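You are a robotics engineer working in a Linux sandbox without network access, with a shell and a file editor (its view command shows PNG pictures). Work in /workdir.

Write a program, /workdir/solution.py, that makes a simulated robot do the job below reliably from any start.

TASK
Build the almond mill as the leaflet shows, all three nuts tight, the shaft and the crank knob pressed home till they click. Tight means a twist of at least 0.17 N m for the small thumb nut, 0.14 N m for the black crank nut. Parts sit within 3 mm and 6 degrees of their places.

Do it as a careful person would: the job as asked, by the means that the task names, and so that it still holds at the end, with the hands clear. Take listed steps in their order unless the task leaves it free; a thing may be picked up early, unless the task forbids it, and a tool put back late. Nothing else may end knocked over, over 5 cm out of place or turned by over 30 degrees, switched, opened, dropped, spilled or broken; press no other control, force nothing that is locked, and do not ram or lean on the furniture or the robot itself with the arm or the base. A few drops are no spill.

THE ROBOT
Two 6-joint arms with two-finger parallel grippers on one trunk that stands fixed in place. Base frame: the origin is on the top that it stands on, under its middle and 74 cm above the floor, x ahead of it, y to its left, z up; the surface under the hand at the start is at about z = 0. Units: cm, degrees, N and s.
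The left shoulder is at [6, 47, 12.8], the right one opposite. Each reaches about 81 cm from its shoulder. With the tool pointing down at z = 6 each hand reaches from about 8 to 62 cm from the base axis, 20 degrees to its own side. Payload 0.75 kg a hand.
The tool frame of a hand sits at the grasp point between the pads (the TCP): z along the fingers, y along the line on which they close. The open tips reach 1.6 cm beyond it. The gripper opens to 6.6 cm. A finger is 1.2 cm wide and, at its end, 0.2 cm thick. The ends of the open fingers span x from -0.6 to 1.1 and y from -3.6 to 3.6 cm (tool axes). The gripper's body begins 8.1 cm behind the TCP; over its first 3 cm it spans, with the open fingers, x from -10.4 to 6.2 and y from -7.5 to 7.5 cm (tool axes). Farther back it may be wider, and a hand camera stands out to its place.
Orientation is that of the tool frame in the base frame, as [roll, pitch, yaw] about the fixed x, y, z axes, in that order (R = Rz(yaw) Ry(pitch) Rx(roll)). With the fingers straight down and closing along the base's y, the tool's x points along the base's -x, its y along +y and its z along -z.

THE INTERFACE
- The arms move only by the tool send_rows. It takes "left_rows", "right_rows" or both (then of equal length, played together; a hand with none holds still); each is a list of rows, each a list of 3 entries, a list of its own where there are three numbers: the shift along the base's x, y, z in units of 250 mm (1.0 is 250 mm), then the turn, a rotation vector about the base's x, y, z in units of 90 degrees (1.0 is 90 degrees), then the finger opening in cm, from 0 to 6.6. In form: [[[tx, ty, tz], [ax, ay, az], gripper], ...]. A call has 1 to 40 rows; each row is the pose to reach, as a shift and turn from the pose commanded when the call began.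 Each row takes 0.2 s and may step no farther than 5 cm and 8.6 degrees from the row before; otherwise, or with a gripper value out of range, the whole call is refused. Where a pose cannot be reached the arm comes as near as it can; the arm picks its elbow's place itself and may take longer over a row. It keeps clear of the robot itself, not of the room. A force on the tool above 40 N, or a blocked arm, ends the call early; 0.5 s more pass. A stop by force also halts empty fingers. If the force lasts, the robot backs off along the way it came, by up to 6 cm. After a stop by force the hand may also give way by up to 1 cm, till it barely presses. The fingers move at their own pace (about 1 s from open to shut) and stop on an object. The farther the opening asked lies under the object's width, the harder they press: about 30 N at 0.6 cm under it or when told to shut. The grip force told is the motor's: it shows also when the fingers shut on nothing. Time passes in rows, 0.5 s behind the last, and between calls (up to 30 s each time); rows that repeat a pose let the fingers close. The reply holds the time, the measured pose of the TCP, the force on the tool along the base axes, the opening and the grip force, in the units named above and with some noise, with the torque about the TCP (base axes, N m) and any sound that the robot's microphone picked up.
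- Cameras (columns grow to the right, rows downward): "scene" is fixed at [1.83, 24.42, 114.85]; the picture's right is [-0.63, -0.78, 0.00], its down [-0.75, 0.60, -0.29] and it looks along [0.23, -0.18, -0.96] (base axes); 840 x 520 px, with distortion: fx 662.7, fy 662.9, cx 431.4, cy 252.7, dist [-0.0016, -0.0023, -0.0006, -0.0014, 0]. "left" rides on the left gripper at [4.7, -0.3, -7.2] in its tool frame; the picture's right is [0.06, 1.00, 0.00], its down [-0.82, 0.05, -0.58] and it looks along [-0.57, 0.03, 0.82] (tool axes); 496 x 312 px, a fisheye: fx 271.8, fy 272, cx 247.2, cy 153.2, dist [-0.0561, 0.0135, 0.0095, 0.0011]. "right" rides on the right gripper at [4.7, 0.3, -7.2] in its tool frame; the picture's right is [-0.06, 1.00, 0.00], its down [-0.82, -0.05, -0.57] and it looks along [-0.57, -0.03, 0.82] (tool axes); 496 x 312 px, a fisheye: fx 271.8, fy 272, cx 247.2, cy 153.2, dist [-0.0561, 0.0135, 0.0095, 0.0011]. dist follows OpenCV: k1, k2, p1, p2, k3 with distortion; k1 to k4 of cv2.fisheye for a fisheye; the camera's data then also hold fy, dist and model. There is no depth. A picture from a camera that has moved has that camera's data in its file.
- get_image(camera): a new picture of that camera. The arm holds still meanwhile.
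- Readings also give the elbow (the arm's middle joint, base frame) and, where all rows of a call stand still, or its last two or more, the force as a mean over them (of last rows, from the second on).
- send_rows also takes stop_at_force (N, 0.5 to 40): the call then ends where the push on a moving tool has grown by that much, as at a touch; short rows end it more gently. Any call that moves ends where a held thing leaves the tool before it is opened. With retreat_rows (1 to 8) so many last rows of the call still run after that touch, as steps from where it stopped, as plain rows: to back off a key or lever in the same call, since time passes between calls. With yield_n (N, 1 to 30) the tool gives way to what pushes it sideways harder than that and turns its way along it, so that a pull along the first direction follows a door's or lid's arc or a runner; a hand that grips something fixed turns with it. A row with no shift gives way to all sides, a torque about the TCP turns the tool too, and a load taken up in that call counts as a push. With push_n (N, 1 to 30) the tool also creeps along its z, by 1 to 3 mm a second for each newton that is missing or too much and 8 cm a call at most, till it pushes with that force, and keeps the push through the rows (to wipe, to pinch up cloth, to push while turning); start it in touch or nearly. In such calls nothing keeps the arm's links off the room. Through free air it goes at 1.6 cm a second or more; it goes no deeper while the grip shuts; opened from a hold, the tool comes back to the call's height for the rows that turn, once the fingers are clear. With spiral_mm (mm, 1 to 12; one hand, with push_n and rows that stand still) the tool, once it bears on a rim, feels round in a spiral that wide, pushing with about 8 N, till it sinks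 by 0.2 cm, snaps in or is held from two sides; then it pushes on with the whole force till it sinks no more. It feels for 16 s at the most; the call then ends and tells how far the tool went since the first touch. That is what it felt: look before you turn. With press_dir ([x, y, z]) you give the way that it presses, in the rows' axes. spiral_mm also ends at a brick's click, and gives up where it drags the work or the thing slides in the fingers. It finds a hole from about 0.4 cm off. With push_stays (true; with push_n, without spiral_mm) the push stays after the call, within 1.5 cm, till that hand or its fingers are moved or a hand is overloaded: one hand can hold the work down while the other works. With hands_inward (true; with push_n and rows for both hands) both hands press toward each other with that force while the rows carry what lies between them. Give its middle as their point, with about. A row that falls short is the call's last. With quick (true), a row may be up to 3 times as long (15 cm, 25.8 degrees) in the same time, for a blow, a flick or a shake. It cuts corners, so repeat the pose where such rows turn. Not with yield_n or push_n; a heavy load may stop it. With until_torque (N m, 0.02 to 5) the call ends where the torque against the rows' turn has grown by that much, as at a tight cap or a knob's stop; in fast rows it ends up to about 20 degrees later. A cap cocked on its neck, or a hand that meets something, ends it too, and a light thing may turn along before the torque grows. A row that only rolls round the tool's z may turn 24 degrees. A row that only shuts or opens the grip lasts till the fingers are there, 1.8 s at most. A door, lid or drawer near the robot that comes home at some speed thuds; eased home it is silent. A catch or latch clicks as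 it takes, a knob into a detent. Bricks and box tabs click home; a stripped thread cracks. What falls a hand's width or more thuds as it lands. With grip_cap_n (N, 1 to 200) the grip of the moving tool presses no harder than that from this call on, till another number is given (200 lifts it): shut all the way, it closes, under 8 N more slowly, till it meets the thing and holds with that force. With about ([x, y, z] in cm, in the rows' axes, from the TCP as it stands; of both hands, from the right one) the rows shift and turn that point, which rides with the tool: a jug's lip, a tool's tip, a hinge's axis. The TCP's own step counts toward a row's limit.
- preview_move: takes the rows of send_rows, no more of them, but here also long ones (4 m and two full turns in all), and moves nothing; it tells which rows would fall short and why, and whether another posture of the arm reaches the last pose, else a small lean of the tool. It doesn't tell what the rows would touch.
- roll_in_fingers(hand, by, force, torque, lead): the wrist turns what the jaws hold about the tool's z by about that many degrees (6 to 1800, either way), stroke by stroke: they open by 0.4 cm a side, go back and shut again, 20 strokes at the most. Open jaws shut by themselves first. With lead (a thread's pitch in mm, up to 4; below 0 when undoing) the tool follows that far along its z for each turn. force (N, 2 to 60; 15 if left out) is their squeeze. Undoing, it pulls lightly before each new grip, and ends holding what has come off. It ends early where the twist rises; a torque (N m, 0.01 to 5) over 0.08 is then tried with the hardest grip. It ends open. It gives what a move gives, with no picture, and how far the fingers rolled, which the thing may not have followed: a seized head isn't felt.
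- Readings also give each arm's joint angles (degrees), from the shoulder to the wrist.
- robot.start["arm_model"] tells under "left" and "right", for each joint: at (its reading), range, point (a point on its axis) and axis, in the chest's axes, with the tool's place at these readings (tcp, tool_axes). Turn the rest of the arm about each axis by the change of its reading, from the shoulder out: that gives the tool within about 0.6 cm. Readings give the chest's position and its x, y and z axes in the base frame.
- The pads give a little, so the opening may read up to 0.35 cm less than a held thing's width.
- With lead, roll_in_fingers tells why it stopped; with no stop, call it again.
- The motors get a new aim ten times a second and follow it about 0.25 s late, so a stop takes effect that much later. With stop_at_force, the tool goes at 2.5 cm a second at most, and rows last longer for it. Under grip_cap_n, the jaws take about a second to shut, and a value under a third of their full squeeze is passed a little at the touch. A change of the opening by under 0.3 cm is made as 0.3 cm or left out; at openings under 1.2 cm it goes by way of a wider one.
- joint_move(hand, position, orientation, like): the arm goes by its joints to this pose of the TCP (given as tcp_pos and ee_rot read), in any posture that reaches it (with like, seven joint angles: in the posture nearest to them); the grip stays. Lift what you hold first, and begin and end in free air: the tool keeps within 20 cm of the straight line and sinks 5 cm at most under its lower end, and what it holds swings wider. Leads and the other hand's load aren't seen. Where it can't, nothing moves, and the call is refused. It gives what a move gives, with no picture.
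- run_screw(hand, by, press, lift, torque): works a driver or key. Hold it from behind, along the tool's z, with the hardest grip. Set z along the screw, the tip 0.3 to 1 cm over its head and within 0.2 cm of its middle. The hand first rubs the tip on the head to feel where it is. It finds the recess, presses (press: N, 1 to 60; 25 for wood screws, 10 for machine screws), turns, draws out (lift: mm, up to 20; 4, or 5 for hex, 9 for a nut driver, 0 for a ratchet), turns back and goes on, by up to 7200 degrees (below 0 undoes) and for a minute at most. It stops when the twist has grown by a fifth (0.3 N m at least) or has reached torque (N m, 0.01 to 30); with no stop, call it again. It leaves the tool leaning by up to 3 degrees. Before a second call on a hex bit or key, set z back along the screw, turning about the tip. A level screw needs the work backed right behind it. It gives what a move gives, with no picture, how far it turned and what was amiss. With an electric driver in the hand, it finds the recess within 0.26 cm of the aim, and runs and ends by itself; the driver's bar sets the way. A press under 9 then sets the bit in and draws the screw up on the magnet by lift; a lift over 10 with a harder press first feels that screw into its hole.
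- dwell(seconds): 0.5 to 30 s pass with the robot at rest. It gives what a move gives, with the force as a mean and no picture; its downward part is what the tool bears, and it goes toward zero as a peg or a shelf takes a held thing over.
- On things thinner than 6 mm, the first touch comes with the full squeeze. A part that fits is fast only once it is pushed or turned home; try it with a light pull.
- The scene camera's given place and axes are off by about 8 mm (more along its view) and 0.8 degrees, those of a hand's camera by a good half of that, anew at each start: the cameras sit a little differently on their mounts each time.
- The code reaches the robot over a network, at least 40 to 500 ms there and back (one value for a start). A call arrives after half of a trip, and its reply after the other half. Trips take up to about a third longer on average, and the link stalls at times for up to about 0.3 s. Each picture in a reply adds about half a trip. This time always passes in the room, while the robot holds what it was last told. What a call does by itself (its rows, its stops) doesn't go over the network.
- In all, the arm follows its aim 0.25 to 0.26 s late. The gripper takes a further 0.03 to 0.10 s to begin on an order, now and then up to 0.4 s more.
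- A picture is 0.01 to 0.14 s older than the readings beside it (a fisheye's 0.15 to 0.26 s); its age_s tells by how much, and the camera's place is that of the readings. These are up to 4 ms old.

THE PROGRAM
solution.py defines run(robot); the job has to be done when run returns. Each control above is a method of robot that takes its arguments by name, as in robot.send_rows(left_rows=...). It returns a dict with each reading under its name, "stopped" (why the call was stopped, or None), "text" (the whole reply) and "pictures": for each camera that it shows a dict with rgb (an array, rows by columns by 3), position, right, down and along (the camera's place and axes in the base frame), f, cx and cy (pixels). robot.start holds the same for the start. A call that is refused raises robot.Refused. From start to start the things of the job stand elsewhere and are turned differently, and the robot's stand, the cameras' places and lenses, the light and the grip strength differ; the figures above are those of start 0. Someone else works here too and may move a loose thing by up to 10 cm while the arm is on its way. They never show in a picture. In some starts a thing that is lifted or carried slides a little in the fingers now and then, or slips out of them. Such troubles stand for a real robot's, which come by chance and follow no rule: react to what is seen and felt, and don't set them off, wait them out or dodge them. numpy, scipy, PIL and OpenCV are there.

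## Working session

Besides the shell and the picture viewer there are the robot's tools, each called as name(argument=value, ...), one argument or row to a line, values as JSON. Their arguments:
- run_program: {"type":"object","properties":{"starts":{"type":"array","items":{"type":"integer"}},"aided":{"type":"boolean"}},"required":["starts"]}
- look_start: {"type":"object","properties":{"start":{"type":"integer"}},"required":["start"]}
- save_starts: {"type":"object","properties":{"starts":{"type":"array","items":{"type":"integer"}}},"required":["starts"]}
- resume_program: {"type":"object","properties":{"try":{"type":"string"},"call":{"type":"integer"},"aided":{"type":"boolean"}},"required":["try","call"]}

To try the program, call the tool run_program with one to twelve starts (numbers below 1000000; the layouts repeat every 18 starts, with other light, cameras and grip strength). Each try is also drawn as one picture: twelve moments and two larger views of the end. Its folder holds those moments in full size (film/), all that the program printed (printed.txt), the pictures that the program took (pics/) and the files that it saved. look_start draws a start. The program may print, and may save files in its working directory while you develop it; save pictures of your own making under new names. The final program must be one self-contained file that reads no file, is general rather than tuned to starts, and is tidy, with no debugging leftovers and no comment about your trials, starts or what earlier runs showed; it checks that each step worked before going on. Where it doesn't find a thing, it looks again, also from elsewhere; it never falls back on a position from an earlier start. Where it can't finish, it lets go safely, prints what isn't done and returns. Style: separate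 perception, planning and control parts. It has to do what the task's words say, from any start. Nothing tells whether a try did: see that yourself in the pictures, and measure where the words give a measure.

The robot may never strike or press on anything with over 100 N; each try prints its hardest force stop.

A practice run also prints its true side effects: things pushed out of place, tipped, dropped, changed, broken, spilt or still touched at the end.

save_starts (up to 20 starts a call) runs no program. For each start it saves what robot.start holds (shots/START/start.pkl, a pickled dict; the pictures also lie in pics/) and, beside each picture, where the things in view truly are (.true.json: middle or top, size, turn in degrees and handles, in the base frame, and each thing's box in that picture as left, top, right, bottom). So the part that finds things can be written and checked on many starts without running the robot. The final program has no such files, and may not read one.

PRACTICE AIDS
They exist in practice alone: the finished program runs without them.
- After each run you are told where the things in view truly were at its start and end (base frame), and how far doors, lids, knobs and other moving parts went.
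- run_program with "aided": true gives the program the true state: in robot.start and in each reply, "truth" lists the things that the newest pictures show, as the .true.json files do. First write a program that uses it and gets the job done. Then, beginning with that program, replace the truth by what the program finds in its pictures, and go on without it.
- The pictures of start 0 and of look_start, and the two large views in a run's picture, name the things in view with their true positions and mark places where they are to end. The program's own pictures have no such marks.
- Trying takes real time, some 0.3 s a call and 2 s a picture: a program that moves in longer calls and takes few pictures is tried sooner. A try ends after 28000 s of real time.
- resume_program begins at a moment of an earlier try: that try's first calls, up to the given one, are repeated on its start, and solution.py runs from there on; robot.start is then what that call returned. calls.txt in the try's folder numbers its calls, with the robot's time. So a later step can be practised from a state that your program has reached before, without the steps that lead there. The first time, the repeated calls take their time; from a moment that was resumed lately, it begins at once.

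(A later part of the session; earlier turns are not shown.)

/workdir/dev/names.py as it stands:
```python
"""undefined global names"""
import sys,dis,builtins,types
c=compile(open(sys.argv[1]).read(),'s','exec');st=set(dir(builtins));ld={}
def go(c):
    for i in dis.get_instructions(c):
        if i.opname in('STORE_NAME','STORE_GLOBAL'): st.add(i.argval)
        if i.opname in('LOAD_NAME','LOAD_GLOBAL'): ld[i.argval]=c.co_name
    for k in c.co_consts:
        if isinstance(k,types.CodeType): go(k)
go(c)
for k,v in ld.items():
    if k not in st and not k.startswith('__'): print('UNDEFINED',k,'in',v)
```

```bash
cd /workdir/dev; cat mkfinal.py; cat lg.sh; ls ../runs/041_start86; wc src/*
```

```text
import glob,re,subprocess
s=''.join(open(f).read() for f in sorted(glob.glob('/workdir/dev/src/*.py')))
s=''.join(l for l in s.splitlines(True) if not l.rstrip().endswith('#D'))
s=s.replace('resume(builder) or ','')
s=re.sub(r'\n{4,}','\n\n\n',s).rstrip()+'\n'
open('/workdir/dev/final.py','w').write(s)
L=s.splitlines()
print(len(s),len(L),'long>110:',[i+1 for i,l in enumerate(L) if len(l)>110],'n>100:',sum(len(l)>100 for l in L))
for i,l in enumerate(L):
    if re.match(r'(def|class|@)',l) and i>2 and not L[i-1].startswith(('@','#')) and (L[i-1] or L[i-2]): print('spacing',i+1,l)
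subprocess.run(['python3','/workdir/dev/names.py','/workdir/dev/final.py'])
#!/bin/bash
# lg.sh run_start pattern [from to] [width]
awk -F'[][]' -v a=${3:-0} -v b=${4:-99999} '$2>=a && $2<=b' /workdir/runs/${1%_*}_start${1#*_}/log.txt | grep -aE "$2" | sed -E 's/  +/ /g; s/\[ /[/g; s/ \]/]/g; s/([^0-9])0\./\1./g' | cut -c1-${5:-170}
calls.pkl
calls.txt
film
film.png
log.txt
marks.pkl
pics
printed.txt
solution.py
state_00_62.pkl
state_01_103.pkl
state_02_147.pkl
state_03_186.pkl
state_04_225.pkl
state_05_261.pkl
state_06_455.pkl
state_07_622.pkl
state_08_652.pkl
state_09_696.pkl
state_10_727.pkl
state_11_776.pkl
state_12_836.pkl
state_13_881.pkl
state_14_916.pkl
state_15_977.pkl
state_16_1036.pkl
state_17_1227.pkl
v10.pkl
v1003.pkl
v1005.pkl
v1007.pkl
v101.pkl
v1013.pkl
v1017.pkl
v1020.pkl
v103.pkl
v1034.pkl
v1036.pkl
v1038.pkl
v1040.pkl
v1042.pkl
v1048.pkl
v105.pkl
v1052.pkl
v1055.pkl
v107.pkl
v109.pkl
v115.pkl
v119.pkl
v12.pkl
v1212.pkl
v1214.pkl
v122.pkl
v1225.pkl
v1227.pkl
v1229.pkl
v1231.pkl
v1233.pkl
v1239.pkl
v1243.pkl
v1246.pkl
v1260.pkl
v1263.pkl
v1275.pkl
v1277.pkl
v1288.pkl
v1290.pkl
v133.pkl
v14.pkl
v145.pkl
v147.pkl
v149.pkl
v151.pkl
v153.pkl
v159.pkl
v16.pkl
v163.pkl
v166.pkl
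v172.pkl
v18.pkl
v184.pkl
v186.pkl
v188.pkl
v190.pkl
v192.pkl
v198.pkl
v20.pkl
v203.pkl
v206.pkl
v212.pkl
v22.pkl
v223.pkl
v225.pkl
v227.pkl
v229.pkl
v231.pkl
v237.pkl
v241.pkl
v244.pkl
v251.pkl
v259.pkl
v26.pkl
v261.pkl
v263.pkl
v269.pkl
v273.pkl
v276.pkl
v28.pkl
v287.pkl
v289.pkl
v291.pkl
v297.pkl
v30.pkl
v301.pkl
v304.pkl
v32.pkl
v34.pkl
v36.pkl
v38.pkl
v4.pkl
v40.pkl
v43.pkl
v45.pkl
v457.pkl
v459.pkl
v461.pkl
v467.pkl
v471.pkl
v474.pkl
v6.pkl
v60.pkl
v62.pkl
v624.pkl
v626.pkl
v628.pkl
v634.pkl
v638.pkl
v64.pkl
v641.pkl
v654.pkl
v656.pkl
v658.pkl
v66.pkl
v664.pkl
v668.pkl
v671.pkl
v68.pkl
v694.pkl
v696.pkl
v698.pkl
v700.pkl
v702.pkl
v708.pkl
v712.pkl
v715.pkl
v725.pkl
v727.pkl
v729.pkl
v731.pkl
v733.pkl
v739.pkl
v74.pkl
v743.pkl
v746.pkl
v774.pkl
v776.pkl
v779.pkl
v78.pkl
v785.pkl
v789.pkl
v792.pkl
v8.pkl
v804.pkl
v806.pkl
v808.pkl
v81.pkl
v814.pkl
v818.pkl
v821.pkl
v827.pkl
v834.pkl
v836.pkl
v838.pkl
v840.pkl
v842.pkl
v848.pkl
v852.pkl
v855.pkl
v862.pkl
v87.pkl
v879.pkl
v881.pkl
v883.pkl
v885.pkl
v887.pkl
v893.pkl
v897.pkl
v900.pkl
v91.pkl
v914.pkl
v916.pkl
v919.pkl
v925.pkl
v929.pkl
v932.pkl
v943.pkl
v945.pkl
v947.pkl
v953.pkl
v957.pkl
v960.pkl
v967.pkl
v975.pkl
v977.pkl
v980.pkl
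v986.pkl
v990.pkl
v993.pkl
   122    355   3027 src/00_geometry.py
   183   1067   8411 src/10_solids.py
    97    599   4706 src/15_arm.py
   214   1262  10109 src/17_parts.py
    61    332   2393 src/18_leaflet.py
   312   1740  14786 src/20_view.py
   135    788   7431 src/22_calibrate.py
   258   1676  13897 src/24_table.py
   326   2052  17230 src/30_plan.py
   234   1055   9979 src/40_control.py
   307   1482  13003 src/45_skills.py
   639   3557  34513 src/50_job.py
  2888  15965 139485 total
```

View /workdir/runs/041_start89/film.png

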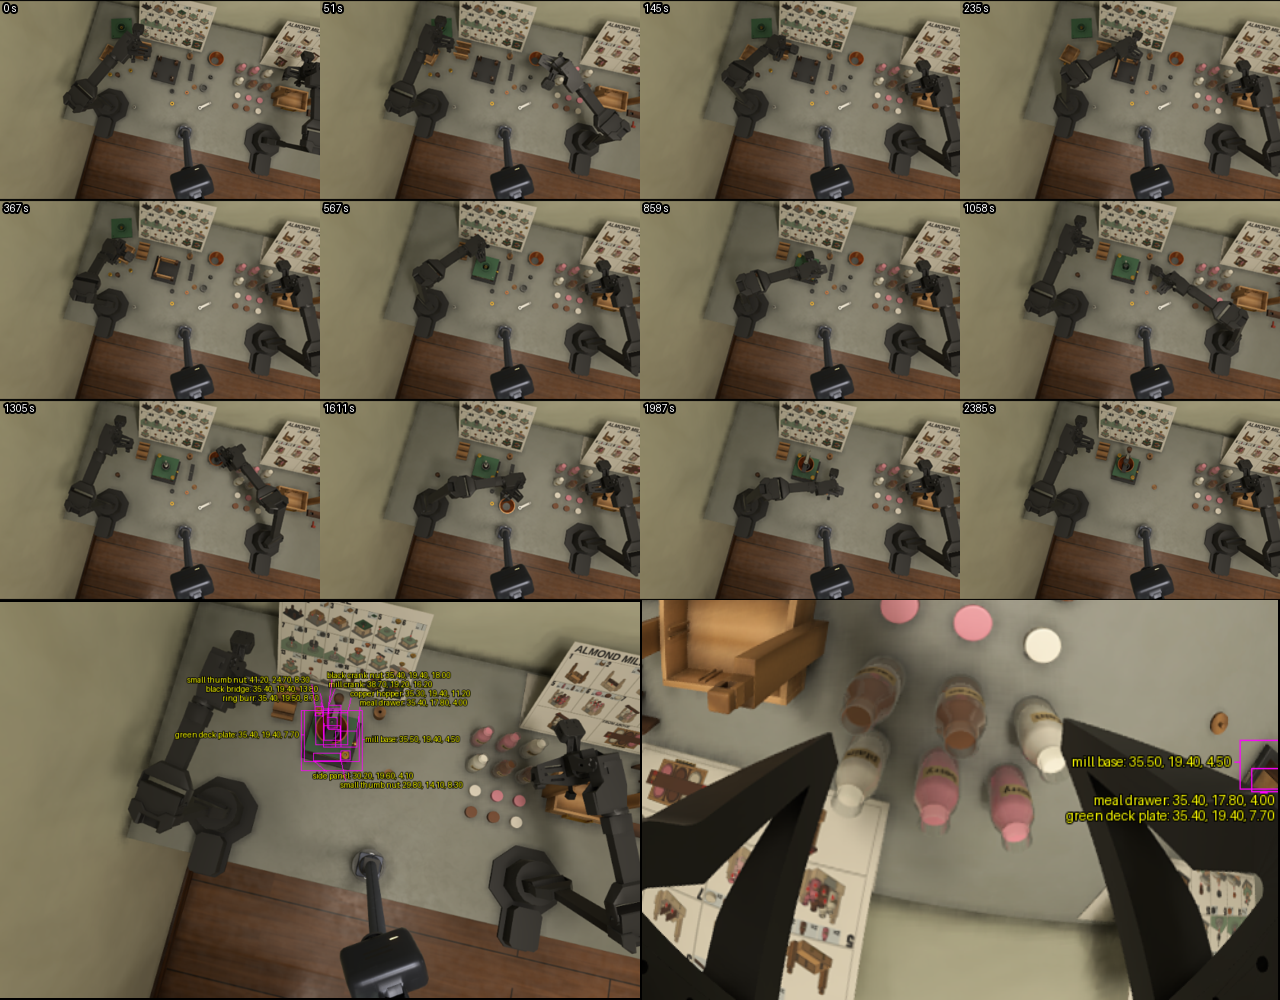

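```bash
cd /workdir/dev; cat src/00_geometry.py src/40_control.py src/45_skills.py
```

```text
"""Builds the almond mill of the leaflet with two soft arms and their hand cameras.

The file has five parts: geometry and models, perception, planning, control, and the job.
Lengths are in cm, angles in degrees, and poses are 4 x 4 matrices in the robot's base frame.
"""
import itertools
from contextlib import suppress
from copy import copy
from dataclasses import dataclass, field, replace
from functools import cached_property

import cv2
import numpy as np
from numpy.linalg import inv as inverse
from scipy.ndimage import map_coordinates
from scipy.optimize import least_squares, linear_sum_assignment
from scipy.spatial import ConvexHull
from scipy.spatial.transform import Rotation

# ======================================================================================
# GEOMETRY AND MODELS
# ======================================================================================

HANDS = ("left", "right")
UP = np.array([0.0, 0.0, 1.0])
DOWN = np.diag([-1.0, 1.0, -1.0, 1.0])


def first(option):
    return option[0]


def shift(x=0.0, y=0.0, z=0.0):
    pose = np.eye(4)
    pose[:3, 3] = x, y, z
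    return pose


def _turn(angle, i, j):
    pose = np.eye(4)
    c, s = np.cos(np.radians(angle)), np.sin(np.radians(angle))
    pose[i, i], pose[i, j], pose[j, i], pose[j, j] = c, -s, s, c
    return pose


def turn_x(angle):
    return _turn(angle, 1, 2)


def turn_y(angle):
    return _turn(angle, 2, 0)


def turn_z(angle):
    return _turn(angle, 0, 1)


def make_pose(position, rotation):
    pose = np.eye(4)
    pose[:3, :3], pose[:3, 3] = rotation, position
    return pose


def apply(pose, points):
    return np.asarray(points, float) @ pose[:3, :3].T + pose[:3, 3]


def twist(six):
    """The pose made of a shift and a rotation vector."""
    return make_pose(six[:3], cv2.Rodrigues(np.radians(np.asarray(six[3:], float)))[0])


def rotation_between(start, end):
    return Rotation.from_matrix(end[:3, :3] @ start[:3, :3].T).as_rotvec(degrees=True)


def blend(start, end, share):
    turned = twist([0, 0, 0, *(rotation_between(start, end) * share)]) @ start
    return make_pose(start[:3, 3] + share * (end[:3, 3] - start[:3, 3]), turned[:3, :3])


def raised(pose, height):
    return shift(z=height) @ pose


def heading(vector):
    return float(np.degrees(np.arctan2(vector[1], vector[0])))


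def yaw_of(pose):
    return heading(pose[:3, 0])


def tilt_of(pose):
    return float(np.degrees(np.arccos(np.clip(pose[2, 2], -1, 1))))


def upright(position, yaw=0.0):
    return shift(*position) @ turn_z(yaw)


def wrap(angle, period=360.0):
    return (angle + period / 2) % period - period / 2


def norm(vectors):
    return np.linalg.norm(vectors, axis=-1)


def unit(vectors):
    return vectors / np.maximum(norm(vectors), 1e-9)[..., None]


def flat_distance(a, b):
    return float(norm(a[:2, 3] - b[:2, 3]))


def circle(radius, count, z=0.0):
    angles = np.arange(count) * 2 * np.pi / count
    return np.c_[radius * np.cos(angles), radius * np.sin(angles), np.full(count, z)]


# ======================================================================================
# CONTROL
# ======================================================================================

# Half the angle through which each joint's aim moves before its friction gives way.
JOINT_PLAY = np.array([0.28, 0.58, 0.36, 0.1, 0.03, 0.2])
# Degrees by which shoulder and elbow give way for each cm that the wrist lies out from them.
JOINT_SAG = 0.0215
# The share of a joint's shortfall that is made up for in its next move.
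JOINT_LEARNING = np.array([0, 0.2, 0.2, 0.15, 0.15, 0.15])
# N m for each radian that a joint is kept from its aim.
JOINT_STIFFNESS = np.array([43, 265, 227, 78, 37, 10.4])
# N cm of the shoulder's friction that show in the force read while the arm sinks.
SHOULDER_FRICTION = 115


class Setback(Exception):
    """A step that did not work out."""


class FellShort(Setback):
    """A pose that the robot would not take."""


class GiveUp(Exception):
    """A reason why the job cannot be finished."""


class Link:
    """The robot, with its newest readings."""

    def __init__(self, robot):
        self.robot, self.readings = robot, dict(robot.start)
        self.replies = []

    def call(self, control, **arguments):
        try:
            reply = getattr(self.robot, control)(**arguments)
        except self.robot.Refused as refusal:
            raise Setback(f"the robot refused {control}: {refusal}") from refusal
        self.readings.update(reply)
        self.replies.append(reply["text"])
        return reply

    def clicked_since(self, count):
        return any(line.startswith("heard") and ("snap" in line or "click" in line)
                   for text in self.replies[count:] for line in text.splitlines())


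def lead_after(lead, step):
    """By how much the joints' aims have to lead them for a step."""
    return lead + np.clip(np.abs(step) / 0.12, 0, 1) * (np.sign(step) * JOINT_PLAY - lead)


class Arm:
    """Moves one hand to true poses, allowing for its calibration, its sag and its friction."""

    def __init__(self, link, hand):
        self.link, self.hand = link, hand
        start = link.readings
        self.kinematics = Kinematics(start["arm_model"][hand], np.array(start["chest position"]))
        self.calibration = Calibration(self.kinematics)
        self.ordered_opening = WIDEST
        self.lead, self.bias = np.zeros(6), np.zeros(6)
        self.order, self.anchored = self._order_for(self.angles), False

    def _reading(self, name):
        return np.array(self.link.readings[f"{self.hand}_{name}"], float)

    @property
    def opening(self):
        return float(self._reading("gripper_width"))

    @property
    def force(self):
        return self._reading("wrist_force")

    @property
    def bearing(self):
        """N with which the sinking tool bears on something, as told by the shoulder's load."""
        lever, force = self.read_tool[:3, 3] - self.kinematics.shoulder, self.force
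        reach = norm(lever[:2])
        return force[2] - (force[:2] @ lever[:2] / reach * lever[2] + SHOULDER_FRICTION) / reach

    @property
    def torque(self):
        return float(self._reading("ft_torque")[2])

    @property
    def read_angles(self):
        return self.kinematics.angles(self._reading("joint angles"))

    @property
    def read_tool(self):
        return make_pose(self._reading("tcp_pos"),
                         self.kinematics.forward(self.read_angles)[:3, :3])

    @property
    def tool(self):
        return self.calibration.correction(self.read_angles) @ self.read_tool

    @property
    def angles(self):
        return self.angles_for(self.tool)

    def angles_for(self, pose):
        angles = self.kinematics.solve(pose)
        if angles is None:
            raise Setback(f"a pose lies beyond the {self.hand} arm's reach")
        return angles

    def look(self):
        picture = self.link.call("get_image", camera=self.hand)["pictures"][self.hand]
        return View(picture, self.calibration, self.read_angles, self.read_tool, self.opening)

    def _order_for(self, aim):
        """The angles to command so that joints without friction would rest at the aim."""
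        arm = self.kinematics
        fore = arm.fore * np.sin(np.radians(aim[1] + aim[2]))
        upper = arm.upper * np.sin(np.radians(aim[1] + arm.crook))
        sag = JOINT_SAG * np.array([0, upper + fore, fore, 0, 0, 0])
        return aim + self.bias - sag - self.calibration.joints

    @property
    def aim(self):
        angles = self.angles
        return angles + self.order - self._order_for(angles)

    def anchor(self):
        """Commands the present pose outright, so that rows start from a known one."""
        pose = self.kinematics.forward(self.order)
        self.link.call("joint_move", hand=self.hand, position=pose[:3, 3].tolist(),
                       orientation=Rotation.from_matrix(pose[:3, :3]).as_euler("xyz", True).tolist(),
                       like=self._reading("joint angles").tolist())
        self.anchored = True

    def _send(self, orders, **options):
        """Sends a row for each set of joint orders."""
        forward = self.kinematics.forward
        leap = np.abs((orders[0] - self.order) / (3.5, 3.5, 4, 7, 7, 23)).max()
        orders = [*np.linspace(self.order, orders[0], int(leap) + 2)[1:], *orders[1:]]
        for start in range(0, len(orders), 40):
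            origin, batch = forward(self.order), orders[start:start + 40]
            rows = [[((pose[:3, 3] - origin[:3, 3]) / 25).tolist(),
                     (rotation_between(origin, pose) / 90).tolist(), self.ordered_opening]
                    for pose in map(forward, batch)]
            reply = self.link.call("send_rows", **{f"{self.hand}_rows": rows}, **options)
            self.order = batch[-1]
            if reply["stopped"] or "out of reach" in reply["text"]:
                self.lead = np.zeros(6)
                self.order, self.anchored = self._order_for(self.angles), False
                if reply["stopped"]:
                    raise Setback(f"the {self.hand} arm was stopped: {reply['stopped']}")
                raise FellShort(f"the {self.hand} arm fell short of a pose")

    def play(self, aims, touching=False, **options):
        """Moves the joints' aims. In free air, what they fall short by is made up for next time."""
        before, steps = self.angles, np.diff([self.aim, *aims], axis=0)
        self._send([self._order_for(aim) for aim in aims], **options)
        for step in steps:
            self.lead = np.clip(self.lead + step, -JOINT_PLAY, JOINT_PLAY)
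        lag = aims[-1] - self.angles
        stuck = np.abs(self.angles - before) < 0.25
        self.lead[stuck] = np.clip(lag, -JOINT_PLAY, JOINT_PLAY)[stuck]
        if not touching:
            self.learn(lag - self.lead)

    def learn(self, shortfall):
        self.bias = self.bias + JOINT_LEARNING * np.clip(shortfall, -0.5, 0.5)

    def stay(self, rows=1, **options):
        self.play([self.aim] * rows, **options)

    def past_friction(self, path):
        """Aims with which the joints follow a path of angles even where they turn back."""
        aims, lead = [], self.lead
        for angles, step in zip(path, np.diff([self.angles, *path], axis=0)):
            lead = lead_after(lead, step)
            aims.append(angles + lead)
        return aims

    def follow(self, way, pace=3.8, swing=7.5, rest=0, **options):
        """Moves along poses by at most pace cm and swing degrees a row, easing in and out."""
        way = [self.tool, *way]
        rows = [max(norm(b[:3, 3] - a[:3, 3]) / pace, norm(rotation_between(a, b)) / swing, 1e-6)
                for a, b in zip(way, way[1:])]
        marks = np.r_[0, np.cumsum(rows)]
        steps = np.ones(int(np.ceil(marks[-1])))
        if marks[-1] * pace > 3:
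            steps = np.r_[0.4, steps, 0.5, 0.2]
        spots = np.interp(np.cumsum(steps) / steps.sum() * marks[-1], marks, np.arange(len(way)))
        legs = np.minimum(spots.astype(int), len(way) - 2)
        path = [self.angles_for(blend(way[leg], way[leg + 1], spot - leg))
                for leg, spot in zip(legs, spots)]
        aims = self.past_friction(path)
        self.play(aims + aims[-1:] * rest, **options)

    def move(self, target, pace=1.5, rest=1, **options):
        self.follow([target], pace, 5, rest, **options)

    def home_in(self, target, within=0.15, pace=1.0):
        """Moves to a pose, and aims beyond it for as long as the soft joints fall short of it."""
        aim = target
        for _ in range(4):
            self.move(aim, pace, rest=2, touching=True)
            short = (target - self.tool)[:3, 3]
            log('  home', short)  #D
            if norm(short) < within:
                break
            aim = shift(*0.8 * short) @ aim

    def give(self, angles):
        """Degrees by which the joints' aims lead them for each N that the pads push down."""
        forward = self.kinematics.forward
        sinking = [apply(forward(angles), PAD)[2] - apply(forward(angles + nudge), PAD)[2]
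                   for nudge in 0.01 * np.eye(6)]
        return np.degrees(np.array(sinking) / 100 / np.radians(0.01) / JOINT_STIFFNESS)

    def strain(self, angles, force):
        """Aims for the joints with which the pads push down by a force at these angles."""
        lead = force * self.give(angles)
        return angles + lead + np.clip(lead / 0.1, -1, 1) * JOINT_PLAY

    def roll(self, twist_angle, pace=22.0, **options):
        """Turns the last joint alone to an angle."""
        aim = self.aim
        count = int(np.ceil(abs(twist_angle - aim[5]) / pace + 1e-6))
        self.play([np.r_[aim[:5], angle] for angle in
                          np.linspace(aim[5], twist_angle, count + 1)[1:]], touching=True, **options)

    def set_opening(self, opening, **options):
        self.ordered_opening = float(np.clip(opening, 0, WIDEST))
        self.stay(2, touching=True, **options)



def station(x, y, z, yaw=0, tilt=0, lean=0):
    return shift(x, y, z) @ turn_z(yaw) @ turn_y(tilt) @ turn_x(lean) @ DOWN


REST = {"left": station(34, 42, 26), "right": station(30, -36, 26, 20)}


@dataclass
class Hold:
    """A thing in an arm's fingers, with its pose in the tool's axes."""

    arm: Arm
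    thing: Thing
    grip: Grip
    pose: np.ndarray

    @property
    def gone(self):
        return self.arm.opening < 0.4 * self.grip.width

    def regard_as(self, kind):
        """Goes over to the axes of another attitude of the part."""
        self.pose = self.pose @ self.thing.kind.lie @ inverse(kind.lie)
        self.thing.kind = kind


class Hands:
    """Both arms, of which only one at a time is away from its rest."""

    def __init__(self, link, things):
        self.arms = {hand: Arm(link, hand) for hand in HANDS}
        self.planner = Planner({hand: arm.kinematics for hand, arm in self.arms.items()}, things)
        self.away = set(HANDS)

    def rest(self, hand):
        if hand in self.away:
            arm = self.arms[hand]
            arm.follow(self.planner.route(hand, arm.tool, REST[hand], arm.opening))
            self.away.remove(hand)

    def travel(self, hand, end, hold=None):
        """Takes a hand to a pose through free air: empty and open, or with what it holds."""
        for other in set(HANDS) - {hand}:
            self.rest(other)
        self.away.add(hand)
        arm, end = self.arms[hand], self.planner.within_reach(hand, end)
        if hold is None:
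            arm.ordered_opening = WIDEST
            arm.follow(self.planner.route(hand, arm.tool, end, WIDEST), rest=2)
            if not arm.anchored:
                arm.anchor()
        else:
            load = apply(hold.pose, hold.thing.kind.shape.hull)
            arm.follow(self.planner.route(hand, arm.tool, end, arm.opening, load, [hold.thing]),
                       pace=3.0, rest=2)
        return arm


class Plunge:
    """Takes a held thing up and down a goal's axis in fine steps, and feels what stops it.

    Only the wrist steers sideways, as the other joints have too much friction for that. Round
    the gate, the height at which a touch is expected, the arm sinks in its softest way.
    """

    def __init__(self, arm, held, goal, gate=0.0):
        self.arm, self.held, self.goal, self.gate = arm, held, goal, gate
        self.aside, self.wanted, self.posture = np.zeros(3), self.height, arm.angles
        self.error, self.free_bearing, self.glides = np.zeros(4), 0.0, 0.7
        at_gate = self._straight(gate)
        give = arm.give(at_gate) * (0, 1, 1, 0, 0, 0)
        wrists = [arm.kinematics.wrist(arm.kinematics.forward(at_gate + lead)) for lead in (0, give)]
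        self.bend = give / (wrists[0] - wrists[1])[2] + at_gate - self._straight(gate - 1)

    def _offset(self, tool):
        local = inverse(self.goal) @ tool @ self.held
        return np.array([local[0, 3], local[1, 3], yaw_of(local), local[2, 3]])

    @property
    def offset(self):
        """Where the thing is in the goal's axes: x, y, turn and height."""
        return self._offset(self.arm.tool)

    @property
    def height(self):
        return self.offset[3]

    @property
    def bearing(self):
        return self.arm.bearing - self.free_bearing

    def _straight(self, height):
        return self.arm.angles_for(self.goal @ shift(z=height) @ inverse(self.held))

    def _posture(self, height):
        forward, angles = self.arm.kinematics.forward, self._straight(height - self.error[3])
        angles[1:3] += self.bend[1:3] * np.clip(self.gate - height, -1, 0.6)
        angles[0] = self.arm.angles[0]
        miss, *nudged = (self._offset(forward(angles + nudge))[:3]
                         for nudge in np.vstack([np.zeros(6), 0.01 * np.eye(6)[3:]]))
        angles[3:] -= np.linalg.solve((np.array(nudged) - miss).T / 0.01,
                                      miss + self.error[:3] - self.aside)
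        return angles

    def go(self, height, wobble=()):
        """Moves to a height; the wrist then goes through the wobble's angles."""
        arm, aims = self.arm, []
        lead, count = arm.lead, 1 + int(np.ceil(abs(height - self.wanted) / 1.2))
        for level in np.linspace(self.wanted, height, count + 1)[1:]:
            posture = self._posture(level)
            lead = lead_after(lead, posture - self.posture) * (0, 1, 1, 0, 0, 0)
            self.wanted, self.posture = level, posture
            aims.append(posture + lead)
        aims += [aims[-1] + (0, 0, 0, *angles) for angles in wobble]
        # The robot leaves out very small steps; a swing of the waist's aim within its play
        # makes it take them.
        swing = np.eye(6)[0] * min(0.22, 8 / norm(arm.kinematics.wrist(arm.tool)[:2]))
        arm.play([*(aims + swing), aims[-1] - swing], touching=True)
        arm.lead = lead
        log('  go %.2f' % height, 'lag %.2f' % (self.height - height), 'bear %.1f' % self.bearing, 'miss', self.offset[:3] - self.aside, 'err', self.error)  #D

    def glide(self, height):
        """Sinks to a height through free air, and learns how the arm strays in that."""
        before = self.height
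        self.go(height)
        if self.height < before - 0.15 and self.bearing < 2:
            self.glides += 1
            self.error += (self.offset - (*self.aside, height)) / self.glides
            self.free_bearing += np.clip(self.bearing, -1.5, 1) / (self.glides + 1)

    def approach(self, height, wary=False):
        """Comes down to a height; if wary, a touch on the way is a setback."""
        if norm(self.offset[:2]) > 0.3 or abs(self.offset[2]) > 3:
            start = np.clip(self.height - 0.5, height + 1.5, height + 2)
            self.arm.move(self.goal @ shift(z=start) @ inverse(self.held))
            self.wanted, self.posture = self.height, self.arm.angles
        for above in (0.9, 0.45, 0):
            self.glide(height + above)
            if wary and self.bearing > 4 and self.height > self.wanted + 0.3:
                raise Setback("something is in the hand's way")

    def grasp(self, width):
        """Shuts the fingers at the goal; a little higher if they touch the table or a wider part."""
        self.go(0)
        if self.bearing > 2:
            self.go(self.height + 0.15)
        self.arm.set_opening(0, grip_cap_n=200)
        if 0.03 < (excess := self.arm.opening - width) < 0.5:
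            log('REGRIP', excess)  #D
            self.arm.set_opening(width + 1.2)
            self.go(self.wanted + excess + 0.1)
            self.arm.set_opening(0)

    def sink(self, floor, firmness, stride=0.9):
        """Sinks till the thing bears with firmness N; tells whether it got to the floor instead."""
        for _ in range(40):
            if self.height <= floor:
                return True
            if self.bearing > firmness or self.height - self.wanted > 1.2:
                return False
            strained = self.height - self.wanted > 0.2 and self.bearing > 0.5
            step = 0.2 if strained else np.clip(self.wanted - max(floor, 0), 0.3, stride)
            self.go(self.wanted - step)
        return False

    def tap(self, entry, depth):
        """Tries a part on its guide; tells whether it went in well beyond the entry."""
        self.go(entry - depth)
        return self.sink(entry - 0.45, 1.5, 0.3)

    def feel_rim(self):
        """Touches the guide well off its middle, and tells at what height that was."""
        aside, self.aside = self.aside, np.array([0, 0.5, 0])
        self.approach(self.gate + 0.35)
        self.tap(self.gate, 0.3)
        rim = np.clip(self.height, self.gate - 0.2, self.gate + 0.2)
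        log('RIM %.2f' % (self.height - self.gate), self.offset, self.bearing)  #D
        self.back_off(aside)
        return rim

    def back_off(self, aside):
        """Lifts the thing off what it bears on, and holds it over another spot."""
        level = self.height
        self.go(level + 0.8)
        self.aside = np.array(aside)
        self.glide(level + 0.35)

    def settle(self, seated, leeway):
        """Takes a part that has entered down to its seat; tells whether it got that low."""
        self.aside = np.clip(self.offset[:3] / 2, -leeway / 3, leeway / 3)
        self.sink(-0.7, 2.5)
        for size in (1, 1, 1.5, 2):
            if self.height > seated:
                self.jiggle(size)
                self.sink(-0.7, 2 + size)
                log('JIG', self.offset)  #D
        for _ in range(4):
            if self.height > seated or norm(self.offset[:2]) < 0.6 * leeway or leeway > 0.3:
                break
            self.back_off(self.aside - self.offset[:3] / 2)
            self.sink(-0.7, 1.5)
        return self.height < seated

    def jiggle(self, size, push=0.35):
        """Lets the wrist wobble while the arm bears down, to free a part that binds."""
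        rows = np.arange(1, 25)[:, None]
        wobble = size * np.array([0.8, 0.5, 1.5]) * np.sin(2 * np.pi * rows / (12, 4.8, 8))
        self.go(self.height - push, wobble)


def press(arm, most=28):
    """Pushes down ever harder, up to most N; tells whether something was heard to click."""
    angles, height, heard = arm.angles, arm.tool[2, 3], len(arm.link.replies)
    for force in np.arange(7, most + 1, 3):
        arm.play([arm.strain(angles, force)] * 3, touching=True)
        log('  press', force, arm.tool[:3, 3], 'bear %.1f' % arm.bearing)  #D
        if arm.link.clicked_since(heard) or arm.tool[2, 3] < height - 0.7:
            break
    arm.play([arm.angles] * 2, touching=True)
    return arm.link.clicked_since(heard)


def squeeze(arm):
    """Shuts the fingers ever harder and opens them; tells whether something was heard to click."""
    heard = len(arm.link.replies)
    for force in (14, 24, 200):
        arm.set_opening(0, grip_cap_n=force)
        arm.stay(3, touching=True)
        if arm.link.clicked_since(heard):
            break
    arm.set_opening(WIDEST)
    return arm.link.clicked_since(heard)


class Spanner:
    """Runs a nut down its thread with the fingers, stroke by stroke, and tightens it."""

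    LIGHT_GRIP = 18
    # N m of the wrist's own friction that show in the twist read, and the allowance for its noise.
    FRICTION, MARGIN = 0.1, 0.09

    def __init__(self, arm, tool, width, twists):
        self.arm, self.width, (self.low, self.high) = arm, width, twists
        self.posture = arm.angles_for(tool)

    def _at(self, twist_angle):
        return np.r_[self.posture[:5], twist_angle]

    def _let_go(self):
        self.arm.play([self._at(self.arm.angles[5])], touching=True)
        self.arm.set_opening(self.width + 1.1)

    def _take_hold(self, grip):
        arm, start = self.arm, self.arm.kinematics.forward(self._at(self.low))
        self._let_go()
        arm.roll(self.low)
        if norm((arm.tool - start)[:3, 3]) > 0.22:
            arm.move(start, touching=True)
        arm.set_opening(0, grip_cap_n=grip)

    def _resisted(self, since):
        """Tells by the twist, or by the fingers' rolling off to a side, that the nut has stopped."""
        arm = self.arm
        if arm.torque > self.FRICTION + 0.12 or flat_distance(arm.tool, since) > 0.25:
            return True
        if arm.torque < self.FRICTION + 0.065:
            return False
        arm.stay(4, touching=True)
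        return arm.torque > self.FRICTION + 0.05

    def _stroke(self, step, push):
        """One turn of the wrist with a light grip; tells whether it met resistance."""
        arm = self.arm
        self._take_hold(self.LIGHT_GRIP)
        if push:
            arm.play([arm.strain(self._at(self.low), 3)], touching=True)
        while arm.aim[5] < self.high - 25:
            before = arm.tool
            arm.roll(min(arm.aim[5] + step, self.high - 20))
            log('  screw aim %.0f Tz %.2f' % (arm.aim[5], arm.torque), (arm.tool - arm.kinematics.forward(self.posture))[:3, 3], arm.opening)  #D
            if self._resisted(before):
                return True
        return False

    def _tighten(self, step):
        """Twists with a full grip in ever longer jerks; tells whether the twist stayed high."""
        arm = self.arm
        self._take_hold(200)
        start = arm.tool
        for jerk in (3, 3, 4, 5, 6, 6):
            arm.roll(arm.aim[5] + jerk + step.creep)
            log('  tighten aim %.1f lag %.2f Tz %.2f' % (arm.aim[5], arm.aim[5] - arm.angles[5], arm.torque), (arm.tool - arm.kinematics.forward(self.posture))[:3, 3], arm.opening)  #D
            if arm.torque > self.FRICTION + step.torque + self.MARGIN:
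                return True
            if flat_distance(arm.tool, start) > 0.4:
                break
        return False

    def screw(self, step):
        """Tells whether the nut became tight."""
        for stroke in range(18):
            if self._stroke(55 if stroke < 3 else 18, stroke % 9 < 2) and self._tighten(step):
                self._let_go()
                return True
        return False
```

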